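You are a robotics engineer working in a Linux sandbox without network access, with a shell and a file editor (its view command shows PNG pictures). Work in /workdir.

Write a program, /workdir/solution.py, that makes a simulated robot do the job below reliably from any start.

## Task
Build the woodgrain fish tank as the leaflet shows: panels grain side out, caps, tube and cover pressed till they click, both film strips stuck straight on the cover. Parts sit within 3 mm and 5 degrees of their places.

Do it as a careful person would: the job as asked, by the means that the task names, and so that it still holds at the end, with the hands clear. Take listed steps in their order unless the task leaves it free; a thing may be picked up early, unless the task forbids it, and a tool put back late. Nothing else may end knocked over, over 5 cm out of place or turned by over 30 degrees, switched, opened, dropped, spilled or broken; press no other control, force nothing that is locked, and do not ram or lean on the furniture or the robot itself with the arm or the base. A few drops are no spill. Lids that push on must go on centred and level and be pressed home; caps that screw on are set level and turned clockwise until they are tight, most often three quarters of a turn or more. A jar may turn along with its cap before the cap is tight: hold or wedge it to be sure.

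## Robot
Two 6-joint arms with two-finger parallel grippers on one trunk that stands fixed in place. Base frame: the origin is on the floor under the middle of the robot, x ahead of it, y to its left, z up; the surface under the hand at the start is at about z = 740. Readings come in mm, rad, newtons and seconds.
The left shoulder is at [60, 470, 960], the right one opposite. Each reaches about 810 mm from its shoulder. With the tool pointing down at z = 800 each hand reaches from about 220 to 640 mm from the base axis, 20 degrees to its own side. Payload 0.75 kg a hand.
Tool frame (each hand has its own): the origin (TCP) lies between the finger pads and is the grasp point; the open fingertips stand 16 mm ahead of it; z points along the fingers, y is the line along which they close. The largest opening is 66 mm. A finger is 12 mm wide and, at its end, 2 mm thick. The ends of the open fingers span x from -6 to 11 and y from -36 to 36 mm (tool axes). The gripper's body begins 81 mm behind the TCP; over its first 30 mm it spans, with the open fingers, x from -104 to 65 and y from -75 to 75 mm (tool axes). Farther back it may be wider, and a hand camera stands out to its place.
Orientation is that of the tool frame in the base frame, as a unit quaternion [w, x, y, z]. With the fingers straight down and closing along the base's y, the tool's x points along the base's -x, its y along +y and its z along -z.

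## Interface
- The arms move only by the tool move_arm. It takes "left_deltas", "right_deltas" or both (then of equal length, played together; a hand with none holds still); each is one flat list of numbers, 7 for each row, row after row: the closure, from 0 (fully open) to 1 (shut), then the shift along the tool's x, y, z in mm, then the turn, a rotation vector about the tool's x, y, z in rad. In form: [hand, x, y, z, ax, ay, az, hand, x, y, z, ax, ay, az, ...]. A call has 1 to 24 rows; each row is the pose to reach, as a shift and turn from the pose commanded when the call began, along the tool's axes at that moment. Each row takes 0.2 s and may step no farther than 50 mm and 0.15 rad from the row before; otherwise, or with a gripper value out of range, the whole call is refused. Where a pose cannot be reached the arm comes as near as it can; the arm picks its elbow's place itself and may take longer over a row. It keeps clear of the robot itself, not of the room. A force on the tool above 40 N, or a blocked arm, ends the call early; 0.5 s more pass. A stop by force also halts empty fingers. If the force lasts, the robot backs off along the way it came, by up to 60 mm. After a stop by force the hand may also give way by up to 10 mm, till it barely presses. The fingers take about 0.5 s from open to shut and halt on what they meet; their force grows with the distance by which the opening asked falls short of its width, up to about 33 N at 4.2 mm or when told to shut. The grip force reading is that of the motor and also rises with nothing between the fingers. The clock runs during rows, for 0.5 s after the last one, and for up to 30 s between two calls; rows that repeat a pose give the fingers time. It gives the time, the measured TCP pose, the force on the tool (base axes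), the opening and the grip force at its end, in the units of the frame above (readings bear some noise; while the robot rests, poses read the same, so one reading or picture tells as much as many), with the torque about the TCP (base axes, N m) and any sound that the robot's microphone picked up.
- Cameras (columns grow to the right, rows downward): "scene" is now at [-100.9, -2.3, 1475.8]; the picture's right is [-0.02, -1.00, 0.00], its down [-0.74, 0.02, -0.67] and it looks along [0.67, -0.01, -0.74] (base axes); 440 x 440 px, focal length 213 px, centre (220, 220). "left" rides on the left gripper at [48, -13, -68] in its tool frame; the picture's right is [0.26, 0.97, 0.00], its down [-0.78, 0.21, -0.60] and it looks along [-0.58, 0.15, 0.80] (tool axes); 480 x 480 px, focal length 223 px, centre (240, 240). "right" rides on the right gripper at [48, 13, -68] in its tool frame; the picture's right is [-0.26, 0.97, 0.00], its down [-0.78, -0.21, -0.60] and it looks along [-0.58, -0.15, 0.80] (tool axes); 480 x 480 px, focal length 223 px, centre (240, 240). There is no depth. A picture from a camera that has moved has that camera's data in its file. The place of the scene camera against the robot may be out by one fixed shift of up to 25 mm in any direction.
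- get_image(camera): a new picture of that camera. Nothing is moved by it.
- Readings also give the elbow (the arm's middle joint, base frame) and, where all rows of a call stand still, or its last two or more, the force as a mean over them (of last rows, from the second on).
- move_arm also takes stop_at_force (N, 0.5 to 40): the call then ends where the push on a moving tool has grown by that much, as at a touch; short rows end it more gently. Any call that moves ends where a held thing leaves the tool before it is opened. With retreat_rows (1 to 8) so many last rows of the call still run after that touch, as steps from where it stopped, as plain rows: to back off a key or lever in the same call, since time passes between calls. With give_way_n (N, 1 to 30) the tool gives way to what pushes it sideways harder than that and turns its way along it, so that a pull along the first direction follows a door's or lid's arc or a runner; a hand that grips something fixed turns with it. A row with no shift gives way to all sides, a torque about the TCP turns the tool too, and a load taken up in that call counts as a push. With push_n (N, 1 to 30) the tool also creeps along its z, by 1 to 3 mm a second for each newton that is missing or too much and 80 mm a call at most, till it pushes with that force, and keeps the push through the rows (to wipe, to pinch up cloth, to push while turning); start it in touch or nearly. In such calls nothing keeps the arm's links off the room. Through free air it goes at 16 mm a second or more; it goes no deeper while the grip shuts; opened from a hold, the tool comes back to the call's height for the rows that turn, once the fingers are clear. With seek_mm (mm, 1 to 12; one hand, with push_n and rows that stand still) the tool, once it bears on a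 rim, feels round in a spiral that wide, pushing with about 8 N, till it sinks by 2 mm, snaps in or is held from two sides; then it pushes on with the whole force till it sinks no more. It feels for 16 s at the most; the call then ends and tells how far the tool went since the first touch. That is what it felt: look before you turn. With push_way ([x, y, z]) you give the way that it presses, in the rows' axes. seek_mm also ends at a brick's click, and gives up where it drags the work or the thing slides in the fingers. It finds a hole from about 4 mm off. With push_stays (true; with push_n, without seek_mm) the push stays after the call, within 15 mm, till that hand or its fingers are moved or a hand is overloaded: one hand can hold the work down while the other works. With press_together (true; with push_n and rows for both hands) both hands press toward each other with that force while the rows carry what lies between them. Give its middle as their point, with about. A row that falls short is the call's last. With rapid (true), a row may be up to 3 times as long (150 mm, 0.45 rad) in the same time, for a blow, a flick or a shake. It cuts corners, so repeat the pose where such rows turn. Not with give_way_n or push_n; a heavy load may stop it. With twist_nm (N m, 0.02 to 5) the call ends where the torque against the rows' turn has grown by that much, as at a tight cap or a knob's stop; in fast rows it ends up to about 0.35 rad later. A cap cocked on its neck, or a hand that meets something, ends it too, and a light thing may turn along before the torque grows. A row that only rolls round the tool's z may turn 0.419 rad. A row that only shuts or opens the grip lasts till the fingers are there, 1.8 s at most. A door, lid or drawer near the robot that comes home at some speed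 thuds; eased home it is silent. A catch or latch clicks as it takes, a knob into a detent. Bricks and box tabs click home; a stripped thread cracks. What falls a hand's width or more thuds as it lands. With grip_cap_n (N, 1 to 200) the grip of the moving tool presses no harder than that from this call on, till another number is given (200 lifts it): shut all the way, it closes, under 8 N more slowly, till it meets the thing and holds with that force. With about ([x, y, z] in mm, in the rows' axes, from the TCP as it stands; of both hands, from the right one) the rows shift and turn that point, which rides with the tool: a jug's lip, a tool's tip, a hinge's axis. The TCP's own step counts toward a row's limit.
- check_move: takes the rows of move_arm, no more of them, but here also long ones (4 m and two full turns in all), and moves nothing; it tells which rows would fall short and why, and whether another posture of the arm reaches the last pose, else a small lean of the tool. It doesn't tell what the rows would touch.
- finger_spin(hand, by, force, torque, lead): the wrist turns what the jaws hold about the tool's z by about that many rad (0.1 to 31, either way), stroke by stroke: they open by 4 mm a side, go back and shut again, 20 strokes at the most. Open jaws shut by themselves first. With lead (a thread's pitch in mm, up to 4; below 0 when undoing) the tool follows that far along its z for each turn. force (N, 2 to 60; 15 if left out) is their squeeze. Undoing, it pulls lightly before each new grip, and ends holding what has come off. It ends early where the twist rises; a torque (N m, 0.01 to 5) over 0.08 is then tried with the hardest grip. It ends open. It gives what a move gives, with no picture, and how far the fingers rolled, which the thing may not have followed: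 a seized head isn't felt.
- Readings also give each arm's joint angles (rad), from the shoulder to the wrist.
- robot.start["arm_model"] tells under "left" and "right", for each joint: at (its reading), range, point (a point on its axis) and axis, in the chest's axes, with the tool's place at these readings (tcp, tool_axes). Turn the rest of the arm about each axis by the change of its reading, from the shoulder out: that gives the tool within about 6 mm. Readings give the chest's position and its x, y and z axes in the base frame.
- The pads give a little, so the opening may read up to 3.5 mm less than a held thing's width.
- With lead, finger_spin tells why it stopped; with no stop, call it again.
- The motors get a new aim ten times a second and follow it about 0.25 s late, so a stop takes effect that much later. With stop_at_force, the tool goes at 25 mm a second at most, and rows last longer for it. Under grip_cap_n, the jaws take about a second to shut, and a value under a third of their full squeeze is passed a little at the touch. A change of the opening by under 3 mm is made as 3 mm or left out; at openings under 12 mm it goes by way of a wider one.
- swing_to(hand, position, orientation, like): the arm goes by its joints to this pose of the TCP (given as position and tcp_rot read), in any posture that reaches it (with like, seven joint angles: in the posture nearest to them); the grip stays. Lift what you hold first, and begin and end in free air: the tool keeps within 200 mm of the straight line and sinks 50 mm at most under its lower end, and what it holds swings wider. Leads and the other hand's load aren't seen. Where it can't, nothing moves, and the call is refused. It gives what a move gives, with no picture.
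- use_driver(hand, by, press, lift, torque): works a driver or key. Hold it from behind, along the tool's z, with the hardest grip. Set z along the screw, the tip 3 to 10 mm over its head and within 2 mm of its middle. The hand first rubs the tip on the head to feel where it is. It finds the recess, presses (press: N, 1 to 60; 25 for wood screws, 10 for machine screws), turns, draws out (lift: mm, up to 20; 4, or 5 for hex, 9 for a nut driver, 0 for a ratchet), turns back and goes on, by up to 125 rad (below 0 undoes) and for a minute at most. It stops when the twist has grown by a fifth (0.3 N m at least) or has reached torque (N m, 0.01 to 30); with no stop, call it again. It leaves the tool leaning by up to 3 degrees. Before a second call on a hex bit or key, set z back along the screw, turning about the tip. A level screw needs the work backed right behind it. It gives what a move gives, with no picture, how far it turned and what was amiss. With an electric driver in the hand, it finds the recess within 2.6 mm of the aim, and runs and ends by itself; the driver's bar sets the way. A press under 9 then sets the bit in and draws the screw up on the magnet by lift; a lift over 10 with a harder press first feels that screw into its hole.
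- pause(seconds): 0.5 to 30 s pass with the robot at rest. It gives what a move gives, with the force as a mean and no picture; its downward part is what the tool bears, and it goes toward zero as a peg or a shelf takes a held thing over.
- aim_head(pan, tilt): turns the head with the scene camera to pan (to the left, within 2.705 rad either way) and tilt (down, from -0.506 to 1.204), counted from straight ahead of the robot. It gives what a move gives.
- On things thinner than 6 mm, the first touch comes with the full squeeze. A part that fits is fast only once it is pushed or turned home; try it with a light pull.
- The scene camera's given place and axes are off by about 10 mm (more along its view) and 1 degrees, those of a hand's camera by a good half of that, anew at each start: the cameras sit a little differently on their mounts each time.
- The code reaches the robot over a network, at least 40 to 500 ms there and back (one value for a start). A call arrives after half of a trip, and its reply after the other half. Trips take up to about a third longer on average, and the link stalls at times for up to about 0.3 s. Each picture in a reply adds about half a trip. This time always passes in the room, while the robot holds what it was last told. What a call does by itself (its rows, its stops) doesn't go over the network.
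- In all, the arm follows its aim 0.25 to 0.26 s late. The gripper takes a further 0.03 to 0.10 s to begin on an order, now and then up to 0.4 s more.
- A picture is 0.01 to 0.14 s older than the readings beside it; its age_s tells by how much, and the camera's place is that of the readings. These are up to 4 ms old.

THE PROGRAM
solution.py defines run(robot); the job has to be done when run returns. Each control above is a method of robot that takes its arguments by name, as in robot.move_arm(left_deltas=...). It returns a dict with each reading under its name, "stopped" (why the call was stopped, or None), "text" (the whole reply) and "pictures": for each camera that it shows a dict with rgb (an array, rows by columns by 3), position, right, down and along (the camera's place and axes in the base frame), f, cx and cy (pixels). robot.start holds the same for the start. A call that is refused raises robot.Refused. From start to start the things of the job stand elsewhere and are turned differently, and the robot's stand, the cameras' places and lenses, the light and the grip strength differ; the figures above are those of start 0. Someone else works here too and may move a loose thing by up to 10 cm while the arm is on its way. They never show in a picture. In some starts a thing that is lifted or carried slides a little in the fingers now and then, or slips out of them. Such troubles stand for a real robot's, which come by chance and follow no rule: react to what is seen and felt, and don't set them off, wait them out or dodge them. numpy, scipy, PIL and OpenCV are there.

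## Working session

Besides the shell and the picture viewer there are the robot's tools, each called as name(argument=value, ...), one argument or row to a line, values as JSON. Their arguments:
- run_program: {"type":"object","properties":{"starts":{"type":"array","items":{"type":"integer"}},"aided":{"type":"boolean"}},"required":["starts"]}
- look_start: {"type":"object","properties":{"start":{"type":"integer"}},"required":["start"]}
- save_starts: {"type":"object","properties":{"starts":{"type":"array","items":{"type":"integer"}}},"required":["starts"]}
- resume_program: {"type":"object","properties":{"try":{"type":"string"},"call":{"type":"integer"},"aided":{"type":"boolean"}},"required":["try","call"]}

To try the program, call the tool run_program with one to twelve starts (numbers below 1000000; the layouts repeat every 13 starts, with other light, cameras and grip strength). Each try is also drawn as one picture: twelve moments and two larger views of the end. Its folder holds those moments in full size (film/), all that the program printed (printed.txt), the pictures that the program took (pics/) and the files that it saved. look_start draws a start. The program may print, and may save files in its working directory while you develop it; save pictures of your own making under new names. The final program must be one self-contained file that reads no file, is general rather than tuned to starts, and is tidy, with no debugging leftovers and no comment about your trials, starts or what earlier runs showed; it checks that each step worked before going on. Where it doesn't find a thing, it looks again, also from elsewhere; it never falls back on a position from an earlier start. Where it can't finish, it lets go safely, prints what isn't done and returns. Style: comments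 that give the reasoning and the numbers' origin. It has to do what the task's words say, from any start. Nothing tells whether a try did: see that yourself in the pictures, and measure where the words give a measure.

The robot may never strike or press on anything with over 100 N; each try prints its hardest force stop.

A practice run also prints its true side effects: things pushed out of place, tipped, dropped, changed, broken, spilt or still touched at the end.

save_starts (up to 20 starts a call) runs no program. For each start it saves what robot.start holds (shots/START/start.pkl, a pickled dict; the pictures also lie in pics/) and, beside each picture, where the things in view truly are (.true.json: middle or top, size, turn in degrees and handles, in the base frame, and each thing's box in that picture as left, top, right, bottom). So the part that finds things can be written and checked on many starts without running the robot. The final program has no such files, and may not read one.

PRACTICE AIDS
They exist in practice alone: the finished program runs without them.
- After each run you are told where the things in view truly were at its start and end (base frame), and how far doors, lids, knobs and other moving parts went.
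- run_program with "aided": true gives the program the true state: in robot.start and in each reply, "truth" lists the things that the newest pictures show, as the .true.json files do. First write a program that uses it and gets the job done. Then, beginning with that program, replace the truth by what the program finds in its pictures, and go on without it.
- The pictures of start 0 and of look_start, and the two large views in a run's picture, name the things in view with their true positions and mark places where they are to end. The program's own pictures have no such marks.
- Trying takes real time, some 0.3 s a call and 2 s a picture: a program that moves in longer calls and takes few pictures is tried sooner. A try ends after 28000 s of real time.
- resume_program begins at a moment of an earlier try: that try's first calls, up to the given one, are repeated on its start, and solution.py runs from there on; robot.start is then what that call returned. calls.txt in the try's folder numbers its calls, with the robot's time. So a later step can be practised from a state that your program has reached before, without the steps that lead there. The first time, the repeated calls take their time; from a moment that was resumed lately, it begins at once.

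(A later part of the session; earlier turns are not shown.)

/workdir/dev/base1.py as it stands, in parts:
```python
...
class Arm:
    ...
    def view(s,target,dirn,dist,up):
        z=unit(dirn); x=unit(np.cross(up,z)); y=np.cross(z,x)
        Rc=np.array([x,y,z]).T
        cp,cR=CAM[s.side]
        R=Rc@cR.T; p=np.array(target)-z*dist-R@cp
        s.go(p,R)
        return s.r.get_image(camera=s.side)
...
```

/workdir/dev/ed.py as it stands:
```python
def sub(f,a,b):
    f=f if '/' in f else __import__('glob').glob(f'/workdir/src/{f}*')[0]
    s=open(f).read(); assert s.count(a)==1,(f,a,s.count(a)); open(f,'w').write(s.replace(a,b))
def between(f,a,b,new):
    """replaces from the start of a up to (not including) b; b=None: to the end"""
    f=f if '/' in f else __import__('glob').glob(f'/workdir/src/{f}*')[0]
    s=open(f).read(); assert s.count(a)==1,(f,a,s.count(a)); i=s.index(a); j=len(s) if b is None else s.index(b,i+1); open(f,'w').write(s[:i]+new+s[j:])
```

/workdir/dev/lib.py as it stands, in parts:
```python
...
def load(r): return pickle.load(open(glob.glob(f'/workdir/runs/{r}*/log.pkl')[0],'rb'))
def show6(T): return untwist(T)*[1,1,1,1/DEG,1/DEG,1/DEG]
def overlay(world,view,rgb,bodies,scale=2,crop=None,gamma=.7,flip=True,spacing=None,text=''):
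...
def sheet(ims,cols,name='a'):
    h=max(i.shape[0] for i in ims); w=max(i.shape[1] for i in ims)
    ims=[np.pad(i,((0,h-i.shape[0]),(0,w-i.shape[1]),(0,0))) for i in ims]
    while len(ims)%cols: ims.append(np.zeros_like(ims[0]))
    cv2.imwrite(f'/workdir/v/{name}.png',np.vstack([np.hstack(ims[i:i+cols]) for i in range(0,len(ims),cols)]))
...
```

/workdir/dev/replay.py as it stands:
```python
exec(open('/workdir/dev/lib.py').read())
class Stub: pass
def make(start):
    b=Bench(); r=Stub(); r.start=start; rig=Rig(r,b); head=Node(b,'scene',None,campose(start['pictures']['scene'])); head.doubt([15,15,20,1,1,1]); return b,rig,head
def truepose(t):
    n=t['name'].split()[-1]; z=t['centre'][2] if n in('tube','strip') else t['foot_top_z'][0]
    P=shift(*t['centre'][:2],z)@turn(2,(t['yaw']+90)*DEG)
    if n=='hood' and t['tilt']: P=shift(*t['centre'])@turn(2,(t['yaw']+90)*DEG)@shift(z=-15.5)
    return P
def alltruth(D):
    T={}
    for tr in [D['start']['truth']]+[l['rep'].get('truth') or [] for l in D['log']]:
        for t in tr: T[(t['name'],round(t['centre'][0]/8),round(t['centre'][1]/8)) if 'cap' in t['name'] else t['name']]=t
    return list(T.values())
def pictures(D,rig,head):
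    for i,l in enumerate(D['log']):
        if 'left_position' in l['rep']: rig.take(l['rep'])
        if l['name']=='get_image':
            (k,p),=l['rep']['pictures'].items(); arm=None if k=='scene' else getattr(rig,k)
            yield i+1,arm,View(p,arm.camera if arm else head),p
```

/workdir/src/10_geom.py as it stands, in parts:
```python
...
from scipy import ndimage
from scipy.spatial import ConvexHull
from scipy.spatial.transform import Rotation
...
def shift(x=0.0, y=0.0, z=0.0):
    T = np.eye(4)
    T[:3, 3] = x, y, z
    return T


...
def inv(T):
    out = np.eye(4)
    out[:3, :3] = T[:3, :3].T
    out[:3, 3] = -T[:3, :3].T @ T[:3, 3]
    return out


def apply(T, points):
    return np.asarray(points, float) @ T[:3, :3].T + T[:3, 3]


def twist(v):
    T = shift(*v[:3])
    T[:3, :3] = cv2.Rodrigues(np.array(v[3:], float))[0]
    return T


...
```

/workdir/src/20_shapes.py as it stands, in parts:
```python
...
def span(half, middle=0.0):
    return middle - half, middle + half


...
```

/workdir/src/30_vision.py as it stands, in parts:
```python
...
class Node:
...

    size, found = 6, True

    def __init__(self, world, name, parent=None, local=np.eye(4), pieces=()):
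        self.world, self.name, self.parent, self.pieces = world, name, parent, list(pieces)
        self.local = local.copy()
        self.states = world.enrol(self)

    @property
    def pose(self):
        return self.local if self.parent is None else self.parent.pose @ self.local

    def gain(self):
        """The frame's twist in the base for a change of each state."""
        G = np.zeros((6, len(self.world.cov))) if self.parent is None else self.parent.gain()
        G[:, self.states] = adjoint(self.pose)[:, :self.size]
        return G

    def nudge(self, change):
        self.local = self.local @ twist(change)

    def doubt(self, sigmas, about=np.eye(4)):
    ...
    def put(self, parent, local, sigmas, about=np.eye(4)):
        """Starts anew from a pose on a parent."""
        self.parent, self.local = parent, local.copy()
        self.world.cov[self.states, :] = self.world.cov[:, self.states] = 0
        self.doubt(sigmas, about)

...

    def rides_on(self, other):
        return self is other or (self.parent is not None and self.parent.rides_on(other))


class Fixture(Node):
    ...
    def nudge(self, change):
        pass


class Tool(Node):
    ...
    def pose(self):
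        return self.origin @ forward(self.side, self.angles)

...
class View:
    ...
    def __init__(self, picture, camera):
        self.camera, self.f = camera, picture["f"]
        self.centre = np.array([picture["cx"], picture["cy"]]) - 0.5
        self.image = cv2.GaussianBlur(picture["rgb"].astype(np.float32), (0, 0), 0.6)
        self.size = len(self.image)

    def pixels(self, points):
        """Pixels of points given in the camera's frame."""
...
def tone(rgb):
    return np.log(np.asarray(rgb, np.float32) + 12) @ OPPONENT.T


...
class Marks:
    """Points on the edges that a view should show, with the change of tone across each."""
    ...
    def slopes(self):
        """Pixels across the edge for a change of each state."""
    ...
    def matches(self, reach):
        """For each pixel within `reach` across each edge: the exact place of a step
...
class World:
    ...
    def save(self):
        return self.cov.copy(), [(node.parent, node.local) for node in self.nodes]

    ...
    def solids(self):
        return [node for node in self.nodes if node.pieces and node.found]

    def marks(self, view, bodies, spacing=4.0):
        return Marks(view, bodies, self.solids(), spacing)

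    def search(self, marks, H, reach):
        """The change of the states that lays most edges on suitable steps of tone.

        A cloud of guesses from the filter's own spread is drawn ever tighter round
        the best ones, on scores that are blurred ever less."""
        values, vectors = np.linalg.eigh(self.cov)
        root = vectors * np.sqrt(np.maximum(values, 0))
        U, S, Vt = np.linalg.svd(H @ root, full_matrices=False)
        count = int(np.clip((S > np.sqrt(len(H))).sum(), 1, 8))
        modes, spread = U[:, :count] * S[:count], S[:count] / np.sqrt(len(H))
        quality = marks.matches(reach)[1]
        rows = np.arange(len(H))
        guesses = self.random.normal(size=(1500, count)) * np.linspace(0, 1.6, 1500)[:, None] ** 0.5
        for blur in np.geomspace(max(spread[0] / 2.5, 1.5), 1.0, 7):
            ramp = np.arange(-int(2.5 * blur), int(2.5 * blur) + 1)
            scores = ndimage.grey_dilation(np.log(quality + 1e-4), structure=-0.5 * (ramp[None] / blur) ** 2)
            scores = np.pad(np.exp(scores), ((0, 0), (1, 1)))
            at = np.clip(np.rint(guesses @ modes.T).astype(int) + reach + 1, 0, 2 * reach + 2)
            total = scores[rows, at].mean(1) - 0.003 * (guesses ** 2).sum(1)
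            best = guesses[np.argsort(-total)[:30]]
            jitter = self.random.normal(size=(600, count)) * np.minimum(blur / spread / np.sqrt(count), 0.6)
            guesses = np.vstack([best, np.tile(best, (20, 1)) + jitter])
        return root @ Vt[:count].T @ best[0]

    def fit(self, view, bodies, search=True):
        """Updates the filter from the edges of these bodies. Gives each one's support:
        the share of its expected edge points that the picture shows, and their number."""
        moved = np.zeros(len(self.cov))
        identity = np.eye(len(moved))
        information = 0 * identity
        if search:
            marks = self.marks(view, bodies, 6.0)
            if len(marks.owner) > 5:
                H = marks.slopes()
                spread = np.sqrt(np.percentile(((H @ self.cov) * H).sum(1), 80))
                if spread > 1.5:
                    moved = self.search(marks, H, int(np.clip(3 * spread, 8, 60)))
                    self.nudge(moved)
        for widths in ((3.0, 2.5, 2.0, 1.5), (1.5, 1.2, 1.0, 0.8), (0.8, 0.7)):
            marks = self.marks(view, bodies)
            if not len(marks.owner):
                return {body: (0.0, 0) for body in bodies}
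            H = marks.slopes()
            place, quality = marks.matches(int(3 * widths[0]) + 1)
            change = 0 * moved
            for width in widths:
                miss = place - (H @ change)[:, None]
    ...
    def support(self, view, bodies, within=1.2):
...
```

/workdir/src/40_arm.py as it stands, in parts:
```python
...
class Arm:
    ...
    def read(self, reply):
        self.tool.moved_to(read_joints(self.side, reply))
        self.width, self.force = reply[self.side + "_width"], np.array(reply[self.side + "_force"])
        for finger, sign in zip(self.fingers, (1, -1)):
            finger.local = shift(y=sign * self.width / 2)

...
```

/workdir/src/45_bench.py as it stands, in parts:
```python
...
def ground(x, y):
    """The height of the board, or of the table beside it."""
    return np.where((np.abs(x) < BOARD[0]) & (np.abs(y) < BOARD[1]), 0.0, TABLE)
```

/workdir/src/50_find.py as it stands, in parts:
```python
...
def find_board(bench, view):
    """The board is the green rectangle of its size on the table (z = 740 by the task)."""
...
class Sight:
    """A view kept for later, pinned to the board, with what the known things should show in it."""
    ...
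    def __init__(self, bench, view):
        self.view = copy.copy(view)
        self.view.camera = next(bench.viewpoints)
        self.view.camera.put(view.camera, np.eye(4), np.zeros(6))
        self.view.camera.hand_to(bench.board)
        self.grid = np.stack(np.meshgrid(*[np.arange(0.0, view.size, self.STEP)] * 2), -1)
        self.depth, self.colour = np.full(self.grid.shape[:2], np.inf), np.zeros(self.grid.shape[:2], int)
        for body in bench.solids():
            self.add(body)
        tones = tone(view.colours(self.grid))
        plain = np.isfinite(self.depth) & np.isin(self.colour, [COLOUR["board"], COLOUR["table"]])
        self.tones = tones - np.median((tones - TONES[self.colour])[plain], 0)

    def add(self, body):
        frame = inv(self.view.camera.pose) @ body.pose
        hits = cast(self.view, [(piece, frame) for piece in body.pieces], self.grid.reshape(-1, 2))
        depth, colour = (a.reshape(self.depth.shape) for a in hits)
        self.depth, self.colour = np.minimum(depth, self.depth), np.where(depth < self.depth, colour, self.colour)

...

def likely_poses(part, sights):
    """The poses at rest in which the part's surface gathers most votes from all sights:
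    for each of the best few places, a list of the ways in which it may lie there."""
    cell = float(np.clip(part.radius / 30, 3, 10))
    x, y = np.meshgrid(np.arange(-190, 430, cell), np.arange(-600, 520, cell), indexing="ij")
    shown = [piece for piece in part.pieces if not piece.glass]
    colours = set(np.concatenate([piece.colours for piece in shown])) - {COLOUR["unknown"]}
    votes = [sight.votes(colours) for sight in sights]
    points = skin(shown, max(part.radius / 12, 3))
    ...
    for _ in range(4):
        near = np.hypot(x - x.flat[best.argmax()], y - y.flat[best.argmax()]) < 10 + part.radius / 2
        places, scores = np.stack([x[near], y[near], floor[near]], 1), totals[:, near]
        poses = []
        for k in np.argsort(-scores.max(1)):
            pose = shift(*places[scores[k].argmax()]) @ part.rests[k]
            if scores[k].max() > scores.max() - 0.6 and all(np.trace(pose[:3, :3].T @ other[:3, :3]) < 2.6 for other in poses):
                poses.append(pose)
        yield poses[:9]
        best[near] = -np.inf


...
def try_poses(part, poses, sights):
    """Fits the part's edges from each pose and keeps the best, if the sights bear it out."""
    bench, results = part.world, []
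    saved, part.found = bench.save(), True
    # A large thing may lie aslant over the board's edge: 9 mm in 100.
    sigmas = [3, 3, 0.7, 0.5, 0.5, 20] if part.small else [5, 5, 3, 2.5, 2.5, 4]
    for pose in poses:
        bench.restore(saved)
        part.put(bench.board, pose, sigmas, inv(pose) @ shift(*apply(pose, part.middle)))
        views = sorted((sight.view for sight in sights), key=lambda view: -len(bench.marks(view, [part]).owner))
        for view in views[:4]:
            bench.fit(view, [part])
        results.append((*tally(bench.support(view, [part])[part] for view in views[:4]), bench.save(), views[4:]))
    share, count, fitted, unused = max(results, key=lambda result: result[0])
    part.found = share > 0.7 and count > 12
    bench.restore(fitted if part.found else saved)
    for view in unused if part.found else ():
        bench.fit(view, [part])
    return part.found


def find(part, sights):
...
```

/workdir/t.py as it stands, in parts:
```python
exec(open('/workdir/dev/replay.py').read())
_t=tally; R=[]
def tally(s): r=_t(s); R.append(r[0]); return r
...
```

```bash
cd /workdir && python3 - <<'EOF'
exec(open('dev/ed.py').read())
sub('30','''        self.size = len(self.image)
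''','''        self.size = len(self.image)
        self.hands = None  # for a view that is kept: the hands' pieces, where they were in it
''')
sub('30','''for piece in body.pieces]
        depth, colour''','''for piece in body.pieces] + (view.hands or [])
        depth, colour''')
sub('30','''        return Marks(view, bodies, self.solids(), spacing)
''','''        return Marks(view, bodies, [body for body in self.solids() if view.hands is None or not body.hand], spacing)
''')
sub('30','''    def rides_on(self, other):''','''    @property
    def hand(self):
        """The tool that carries it, if any."""
        return self if isinstance(self, Tool) else self.parent and self.parent.hand

    def rides_on(self, other):''')
sub('50','''        self.grid = np.stack''','''        self.view.hands = [(piece, inv(view.camera.pose) @ body.pose)
                           for body in bench.solids() if body.hand for piece in body.pieces]
        self.grid = np.stack''')
EOF
time (python3 t.py 0 & python3 t.py 1; wait)
```

```text
0 pl 100 [0,0,0] ho 92/65 [0,1,0] co 99/56 [0,0,0] ta 96 [1,1,0] ca 96/60 [0,0] ca 100/68 [0,0] ca 100/76 [1,0] ca 89/89 [-1,1] 15s
11 pl 99 [0,1,0] ho 84/65 [0,0,0] co 100/45 [0,0,0] ta 99 [0,1,0] ca 100/67 [0,0] ca 100/75 [0,0] ca 100/70 [0,0] ca 100/74 [0,0] 16s
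15 pl 74 [-1,16,0] ho 88/64 [0,0,0] co 99/48 [-1,0,0] ta 97 [0,18,0] ca 88/56 [1,0] ca 80/53 [0,1] ca 81/50 [0,0] ca!! 56/55 [30,152] 17s
4 pl 98 [0,-1,0] ho 88/63 [0,0,0] co 100/41 [0,0,0] ta 97 [0,0,0] ca 100/55 [0,0] ca 100/60 [-1,1] ca 98/61 [1,0] ca 100/76 [0,0] 14s
6 pl 99 [1,0,0] ho 90/67 [0,0,0] co 100/64 [0,0,0] ta 98 [1,0,0] ca 98/61 [1,0] ca 100/81 [0,-1] ca 97/70 [0,1] ca 92/76 [0,0] 14s
8 pl 98 [-1,0,-180] ho 88/61 [1,0,0] co 99/52 [1,0,0] ta 97 [1,0,0] ca 100/73 [0,1] ca 100/76 [0,0] ca 100/66 [0,0] ca 100/71 [0,1] 14s
1 pl 99 [-2,2,0] ho 87/69 [2,0,0] co 98/19 [1,1,1] ta 99 [-3,2,0] ca 100/68 [1,-2] ca 100/64 [-1,0] ca 100/67 [1,1] ca 100/70 [-1,1] 16s
12 pl 100 [1,0,0] ho 82/61 [-1,1,0] co 100/63 [1,0,0] ta 94 [1,1,0] ca 100/76 [1,1] ca 93/63 [0,0] ca 92/67 [0,0] ca 94/76 [0,0] 15s
3 pl 100 [0,0,0] ho!! 66/66 [-204,325,4] co 98/68 [0,-1,0] ta 98 [0,0,0] ca 100/71 [0,1] ca 97/58 [0,1] ca 98/70 [-1,0] ca 88/77 [0,0] 16s
5 pl 98 [0,0,0] ho 89/68 [0,0,0] co 100/59 [0,0,0] ta 99 [0,1,0] ca 100/65 [-1,0] ca 98/60 [0,0] caL 80/79 [-6,4] caL 93/85 [-10,-1] 14s
7 pl 99 [0,0,0] ho 90/62 [1,0,0] co 95/60 [0,0,0] ta 99 [0,0,0] ca 100/58 [0,1] ca 100/78 [0,0] ca 100/62 [0,0] ca 97/74 [0,0] 15s
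9 pl 97 [1,-1,-180] ho 89/64 [0,1,0] co 100/54 [0,0,0] ta 98 [-3,2,0] ca 100/61 [-1,0] ca 98/62 [0,0] ca 95/67 [0,1] ca 97/72 [0,0] 15s
real	1m34.407s
user	3m5.796s
sys	0m1.553s
```

```bash
cd /workdir && cat > t2.py <<'EOF'
exec(open('/workdir/dev/replay.py').read())
ims=[]
for r in ('010_start15','010_start3'):
    D=load(r); b,rig,head=make(D['start']); TT=alltruth(D); sights=[]; P=[]
    L=D['log']; D['log']=L[:4]+L[14:16]+L[4:14]+L[27:29]+L[17:27]
    for i,arm,v,p in pictures(D,rig,head):
        if not arm: find_board(b,v)
        else: b.fit(v,arm.fingers)
        B=[b.board,*b.strips,*b.panels,b.tube]
        s=b.fit(v,B); sights.append(Sight(b,v)); P.append(p)
        if r[-1]=='5':
            print(i,[(round(float(x[0]),2),int(x[1])) for x in s.values()])
            if len(P) in (1,2,8): ims.append(overlay(b,v,p['rgb'],B,1.0 if arm else 2,None if arm else (220,200,240),flip=bool(arm),spacing=3))
for p in b.parts[:2]: find(p,sights)
ps=next(likely_poses(b.hood,sights)); print([show6(p) for p in ps],[t for t in TT if 'hood' in t['name']], show6(b.board.pose))
b.hood.put(b.board,ps[0],[5,5,3,2.5,2.5,4]); b.hood.found=True
for k in sorted(range(13),key=lambda k:-len(b.marks(sights[k].view,[b.hood]).owner))[:3]:
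    print(b.fit(sights[k].view,[b.hood]).values(),show6(b.hood.local)); ims.append(overlay(b,sights[k].view,P[k]['rgb'],[b.hood],1.0,spacing=3))
sheet(ims,3)
print([t for t in alltruth(load('010_start5')) if 'cap' in t['name']])
EOF
python3 t2.py
```

```text
4 [(0.98, 105), (1.0, 10), (1.0, 13), (0.67, 3), (1.0, 3), (0.78, 9), (1.0, 14), (1.0, 10)]
6 [(0.84, 211), (0.56, 27), (0.29, 17), (0.55, 55), (0.35, 51), (0.41, 71), (0.43, 77), (0.8, 5)]
8 [(0.52, 178), (0.58, 12), (0.77, 26), (0.56, 62), (0.6, 58), (0.84, 80), (0.87, 83), (0.0, 0)]
10 [(0.46, 147), (0.0, 0), (0.0, 0), (0.0, 0), (0.0, 0), (0.46, 35), (0.62, 45), (0.0, 0)]
12 [(0.88, 128), (0.0, 0), (0.0, 0), (0.0, 0), (0.0, 0), (0.0, 0), (0.0, 0), (0.0, 0)]
14 [(0.91, 158), (0.81, 59), (0.61, 23), (0.0, 0), (0.0, 0), (0.0, 0), (0.0, 0), (0.0, 0)]
16 [(0.88, 179), (0.54, 50), (0.74, 69), (0.72, 25), (0.12, 17), (0.73, 49), (0.8, 61), (0.0, 0)]
18 [(1.0, 278), (1.0, 28), (1.0, 14), (0.85, 13), (1.0, 13), (0.77, 22), (0.79, 24), (1.0, 33)]
20 [(0.98, 146), (0.0, 0), (0.0, 0), (0.0, 0), (0.0, 0), (0.0, 0), (0.0, 0), (1.0, 50)]
22 [(1.0, 113), (0.0, 0), (0.0, 0), (0.0, 0), (0.0, 0), (0.0, 0), (0.0, 0), (0.0, 0)]
24 [(1.0, 134), (0.0, 0), (0.0, 0), (0.0, 0), (0.0, 0), (0.0, 0), (0.0, 0), (0.0, 0)]
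26 [(0.99, 159), (1.0, 30), (1.0, 17), (0.0, 0), (0.0, 0), (0.75, 24), (0.83, 24), (0.0, 0)]
28 [(0.96, 161), (0.57, 23), (0.96, 50), (0.0, 0), (0.0, 0), (0.0, 0), (0.0, 0), (1.0, 35)]
[array([ 183.24, -339.13,   -9.  ,    0.  ,    0.  ,    0.  ]), array([ 187.25, -343.15,   -9.  ,    0.  ,    0.  ,  175.  ])] [{'name': 'small tank hood', 'centre': [676.0, -338.0, 763.0], 'size': [204.0, 124.0, 31.0], 'yaw': -94.0, 'tilt': 7, 'foot_top_z': [739.0, 787.0]}] [494.17   4.99 751.06  -0.11  -0.09   0.37]
dict_values([(np.float64(0.6422764227642277), np.float64(123.0))]) [ 178.13 -337.53   -5.49   -2.33    1.3    -5.44]
dict_values([(np.float64(0.5378787878787878), np.float64(132.0))]) [ 177.   -338.18   -3.26   -2.13    2.13   -5.22]
dict_values([(np.float64(0.5966386554621849), np.float64(119.0))]) [ 175.79 -337.64   -1.76   -1.88    2.71   -5.18]
[{'name': 'corner cap', 'centre': [323.0, -89.0, 758.0], 'size': [16.0, 16.0, 19.0], 'yaw': 101.0, 'tilt': 0, 'foot_top_z': [749.0, 768.0]}, {'name': 'corner cap', 'centre': [588.0, -48.0, 758.0], 'size': [16.0, 16.0, 19.0], 'yaw': 33.0, 'tilt': 0, 'foot_top_z': [749.0, 768.0]}, {'name': 'corner cap', 'centre': [605.0, -101.0, 758.0], 'size': [16.0, 16.0, 19.0], 'yaw': -17.0, 'tilt': 0, 'foot_top_z': [749.0, 768.0]}, {'name': 'corner cap', 'centre': [633.0, -131.0, 748.0], 'size': [16.0, 16.0, 19.0], 'yaw': -104.0, 'tilt': 90, 'foot_top_z': [738.0, 758.0]}]
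```

View /workdir/v/a.png

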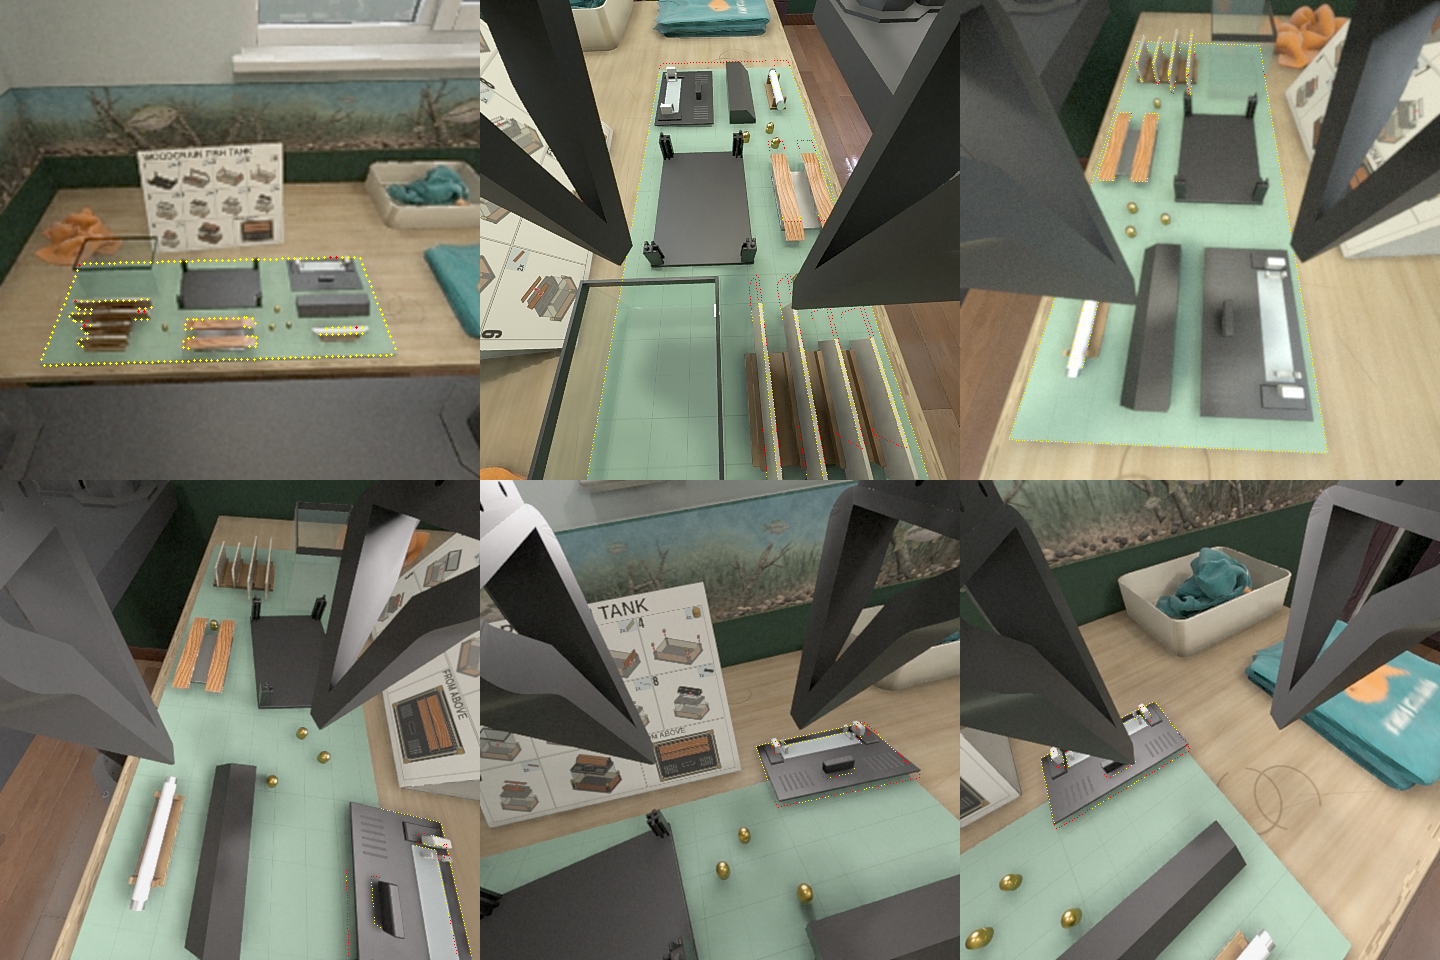

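```bash
cd /workdir && python3 - <<'EOF'
exec(open('dev/ed.py').read())
between('30','    def search(self','    def fit(self','''    def search(self, marks, moved):
        """The change of the states that lays most edges on suitable steps of tone.

        A cloud of guesses from the filter's own spread is drawn ever tighter round
        the best ones, on scores that are blurred ever less."""
        H = marks.slopes()
        values, vectors = np.linalg.eigh(self.cov)
        root = vectors * np.sqrt(np.maximum(values, 0))
        U, S, Vt = np.linalg.svd(H @ root, full_matrices=False)
        count = int(np.clip((S > np.sqrt(len(H))).sum(), 1, 8))
        U, S, Vt = U[:, :count], S[:count], Vt[:count]
        spread = S / np.sqrt(len(H))
        if np.linalg.norm(spread) < 1.2:
            return 0 * moved
        # The few edges that lie across the many count for more: they alone fix that direction.
        weights = (U ** 2).sum(1) ** 0.7
        reach = int(np.clip(4 * np.linalg.norm(spread), 8, 60))
        quality, rows, before = marks.matches(reach)[1], np.arange(len(H)), (H @ moved) @ U / S
        guesses = self.random.normal(size=(1500, count)) * np.linspace(0, 1.3, 1500)[:, None]
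        for blur in np.geomspace(max(spread[0] / 2.5, 1.5), 1.0, 7):
            ramp = np.arange(-int(2.5 * blur), int(2.5 * blur) + 1)
            scores = ndimage.grey_dilation(np.log(quality + 1e-4), structure=-0.5 * (ramp[None] / blur) ** 2)
            scores = np.pad(np.exp(scores), ((0, 0), (1, 1)))
            at = np.clip(np.rint(guesses @ (U * S).T).astype(int) + reach + 1, 0, 2 * reach + 2)
            total = scores[rows, at] @ weights / weights.sum() - 0.003 * ((guesses + before) ** 2).sum(1)
            best = guesses[np.argsort(-total)[:30]]
            jitter = self.random.normal(size=(600, count)) * np.minimum(blur / spread / np.sqrt(count), 0.6)
            guesses = np.vstack([best, np.tile(best, (20, 1)) + jitter])
        return root @ Vt.T @ best[0]

''')
between('30','        if search:\n','        for widths in','''        # After a large step the marks lie beside other stretches of their edges, so the search is repeated.
        for _ in range(3):
            marks = self.marks(view, bodies, 6.0)
            if len(marks.owner) < 6:
                break
            change = self.search(marks, moved)
            small = np.abs(marks.slopes() @ change).max() < 5
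            self.nudge(change)
            moved = moved + change
            if small:
                break
''')
sub('30','def fit(self, view, bodies, search=True):','def fit(self, view, bodies):')
sub('50','def likely_poses','''def settle(part, pose):
    """A large thing that reaches over the board's edge tips till it lies as low as it can."""
    if part.small:
        return pose
    x, y, z = apply(pose, part.skin).T
    levers = np.stack([np.ones_like(x), y - pose[1, 3], pose[0, 3] - x], 1)
    rise, about_x, about_y = linprog([1, 0, 0], -levers, z - ground(x, y), bounds=[span(-TABLE), span(0.15), span(0.15)]).x
    return shift(*pose[:3, 3]) @ twist([0, 0, rise, about_x, about_y, 0]) @ shift(*-pose[:3, 3]) @ pose


def likely_poses''')
sub('50','        yield poses[:9]','        yield [settle(part, pose) for pose in poses[:9]]')
sub('50','''    # A large thing may lie aslant over the board's edge: 9 mm in 100.
''','')
sub('10','from scipy.spatial import C','from scipy.optimize import linprog\nfrom scipy.spatial import C')
sub('50','''        results.append((*tally(bench.support(view, [part])[part] for view in views[:4]), bench.save(), views[4:]))
    share, count, fitted, unused = max(results, key=lambda result: result[0])
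''','''        share, count = tally(bench.support(view, [part])[part] for view in views[:4])
        # Where it is a close call, a thing more likely stands than lies.
        results.append((share + 0.05 * pose[2, 2], share, count, bench.save(), views[4:]))
    _, share, count, fitted, unused = max(results, key=lambda result: result[0])
''')
EOF
time (python3 t.py 0 & python3 t.py 1; wait)
```

```text
1 pl 99 [-2,2,0] ho 89/69 [2,0,0] co 98/19 [1,1,1] ta 99 [-3,2,0] ca 100/69 [1,-2] ca 100/60 [-1,0] ca 100/71 [1,1] ca 100/71 [-1,1] 15s
12 pl 100 [1,0,0] ho 82/60 [-2,1,0] co 100/66 [1,0,0] ta 94 [1,1,0] ca 100/76 [1,0] ca 95/65 [0,0] ca 92/66 [0,0] ca 94/79 [0,0] 14s
3 pl 100 [0,0,0] ho 83/51 [-2,-1,0] co 98/71 [0,-1,0] ta 98 [0,0,0] ca 100/71 [0,1] ca 97/54 [0,1] ca 98/71 [-1,0] ca 86/75 [0,0] 15s
5 pl 98 [0,0,0] ho 89/68 [0,0,0] co 100/58 [0,0,0] ta 99 [0,1,0] ca 100/65 [-1,0] ca 98/64 [0,0] ca 81/80 [0,-1] caL 98/87 [-10,-1] 15s
7 pl 98 [0,0,0] ho 90/62 [1,0,0] co 95/59 [0,0,0] ta 99 [0,0,0] ca 100/60 [0,1] ca 100/78 [0,0] ca 98/64 [0,0] ca 97/74 [0,0] 16s
9 pl 97 [1,-1,-180] ho 89/64 [0,1,0] co 100/54 [0,0,0] ta 97 [-3,2,0] ca 100/65 [-1,0] ca 98/60 [0,0] ca 90/66 [0,1] ca 97/72 [0,0] 16s
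0 pl 100 [0,0,0] ho 91/65 [0,1,0] co 99/63 [0,0,0] ta 97 [1,1,0] ca 94/60 [0,0] ca 100/66 [0,0] ca 100/76 [1,0] ca 89/89 [-1,1] 15s
11 pl 99 [0,0,0] ho 83/65 [0,1,0] co 100/44 [0,0,0] ta 100 [1,1,0] ca 100/65 [0,0] ca 95/76 [0,0] ca 100/70 [0,0] ca 100/74 [0,0] 15s
15 pl 99 [0,0,0] ho 88/64 [0,0,0] co 99/34 [0,0,0] ta 98 [0,0,0] ca 98/59 [0,0] ca 98/54 [0,0] ca 96/65 [0,0] ca 100/77 [0,0] 15s
4 pl 98 [0,-1,0] ho 88/63 [0,0,0] co 100/40 [0,0,0] ta 97 [0,0,0] ca 100/60 [0,0] ca 100/56 [-1,1] ca 98/66 [1,0] ca 100/79 [0,0] 15s
6 pl 99 [1,0,0] ho 90/67 [0,1,0] co 100/59 [0,0,0] ta 98 [0,0,0] ca 100/67 [1,0] ca 100/81 [0,-1] ca 97/70 [0,1] ca 95/74 [0,0] 15s
8 pl 99 [-1,0,-180] ho 88/61 [1,0,0] co 99/52 [1,0,0] ta 97 [1,0,0] ca 100/77 [0,1] ca 100/72 [0,0] ca 100/66 [0,0] ca 100/71 [0,1] 16s
real	1m35.113s
user	3m6.743s
sys	0m1.452s
```

```bash
cd /workdir
cp t.py dev/t_find.py; git init -q 2>/dev/null; cat > .gitignore <<'EOF'
runs
shots
pics
v
start0
EOF
git add -A >/dev/null 2>&1; git -c user.name=a -c user.email=a@b commit -qm finder; python3 - <<'EOF'
import pickle
s=pickle.load(open('shots/0/start.pkl','rb'))
for k in ('left','right'):
    m=s['arm_model'][k]; print([j['range'] for j in m['joints']] if 'joints' in m else m)
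EOF
grep -h '>>' runs/01[01]*/dbg.txt | cut -c1-330 | sort | uniq -c | sort -rn | head; grep -h -o 'out of reach[^"]*' runs/00*/printed.txt | sort | uniq | head -5; df -h /workdir | tail -1; du -sh runs/010_start0
```

```text
{'at': [0.90548, 0.29461, 0.00017, 1.3631, -0.00052, 1.49714, 0.90443], 'range': [[-3.05433, 3.05433], [-1.81514, 1.22173], [0.0, 0.0], [0.03491, 3.10669], [-3.05433, 3.05433], [-1.8326, 2.19911], [-3.05433, 3.05433]], 'point': [[60.0, 470.0, -48.0], [60.0, 470.0, 0.0], [60.0, 470.0, 0.0], [148.9, 356.7, 269.8], [271.9, 199.9, 252.4], [333.4, 121.5, 243.7], [332.6, 122.7, 139.0]], 'axis': [[0.0, 0.0, -1.0], [0.7867, 0.6173, 0.0], [0.0, 0.0, 0.0], [0.7867, 0.6173, 0.0], [-0.615, 0.7837, 0.0868], [0.7867, 0.6173, 0.0006], [0.0077, -0.0108, 0.9999]], 'slides': [False, False, False, False, False, False, False], 'tcp': [332.0, 123.7, 44.0], 'tool_axes': [[-1.0, 0.0002, 0.0069], [0.0002, 0.9999, 0.0108], [-0.0069, 0.0108, -0.9999]]}
{'at': [0.90338, 0.27943, 0.0, 1.31999, -0.00017, 1.55474, 0.90164], 'range': [[-3.05433, 3.05433], [-1.81514, 1.22173], [0.0, 0.0], [0.03491, 3.10669], [-3.05433, 3.05433], [-1.8326, 2.19911], [-3.05433, 3.05433]], 'point': [[60.0, -470.0, -48.1], [60.0, -470.0, 0.0], [60.0, -470.0, 0.0], [146.6, -360.1, 271.9], [270.4, -203.0, 266.2], [332.3, -124.5, 263.4], [331.5, -125.6, 158.6]], 'axis': [[0.0, 0.0, 1.0], [-0.7854, 0.619, 0.0], [0.0, 0.0, 0.0], [-0.7854, 0.619, 0.0], [0.6187, 0.7851, -0.0286], [-0.7854, 0.619, -0.0001], [-0.0077, -0.0099, -0.9999]], 'slides': [False, False, False, False, False, False, False], 'tcp': [330.8, -126.5, 63.6], 'tool_axes': [[-1.0, -0.0009, 0.0069], [-0.0009, 1.0, -0.0099], [-0.0069, -0.0099, -0.9999]]}
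     12 [3]   >> check_move None | every row is in reach
/dev/vda        252G  2.5G   79G   4% /
25M	runs/010_start0bash: git: command not found
```

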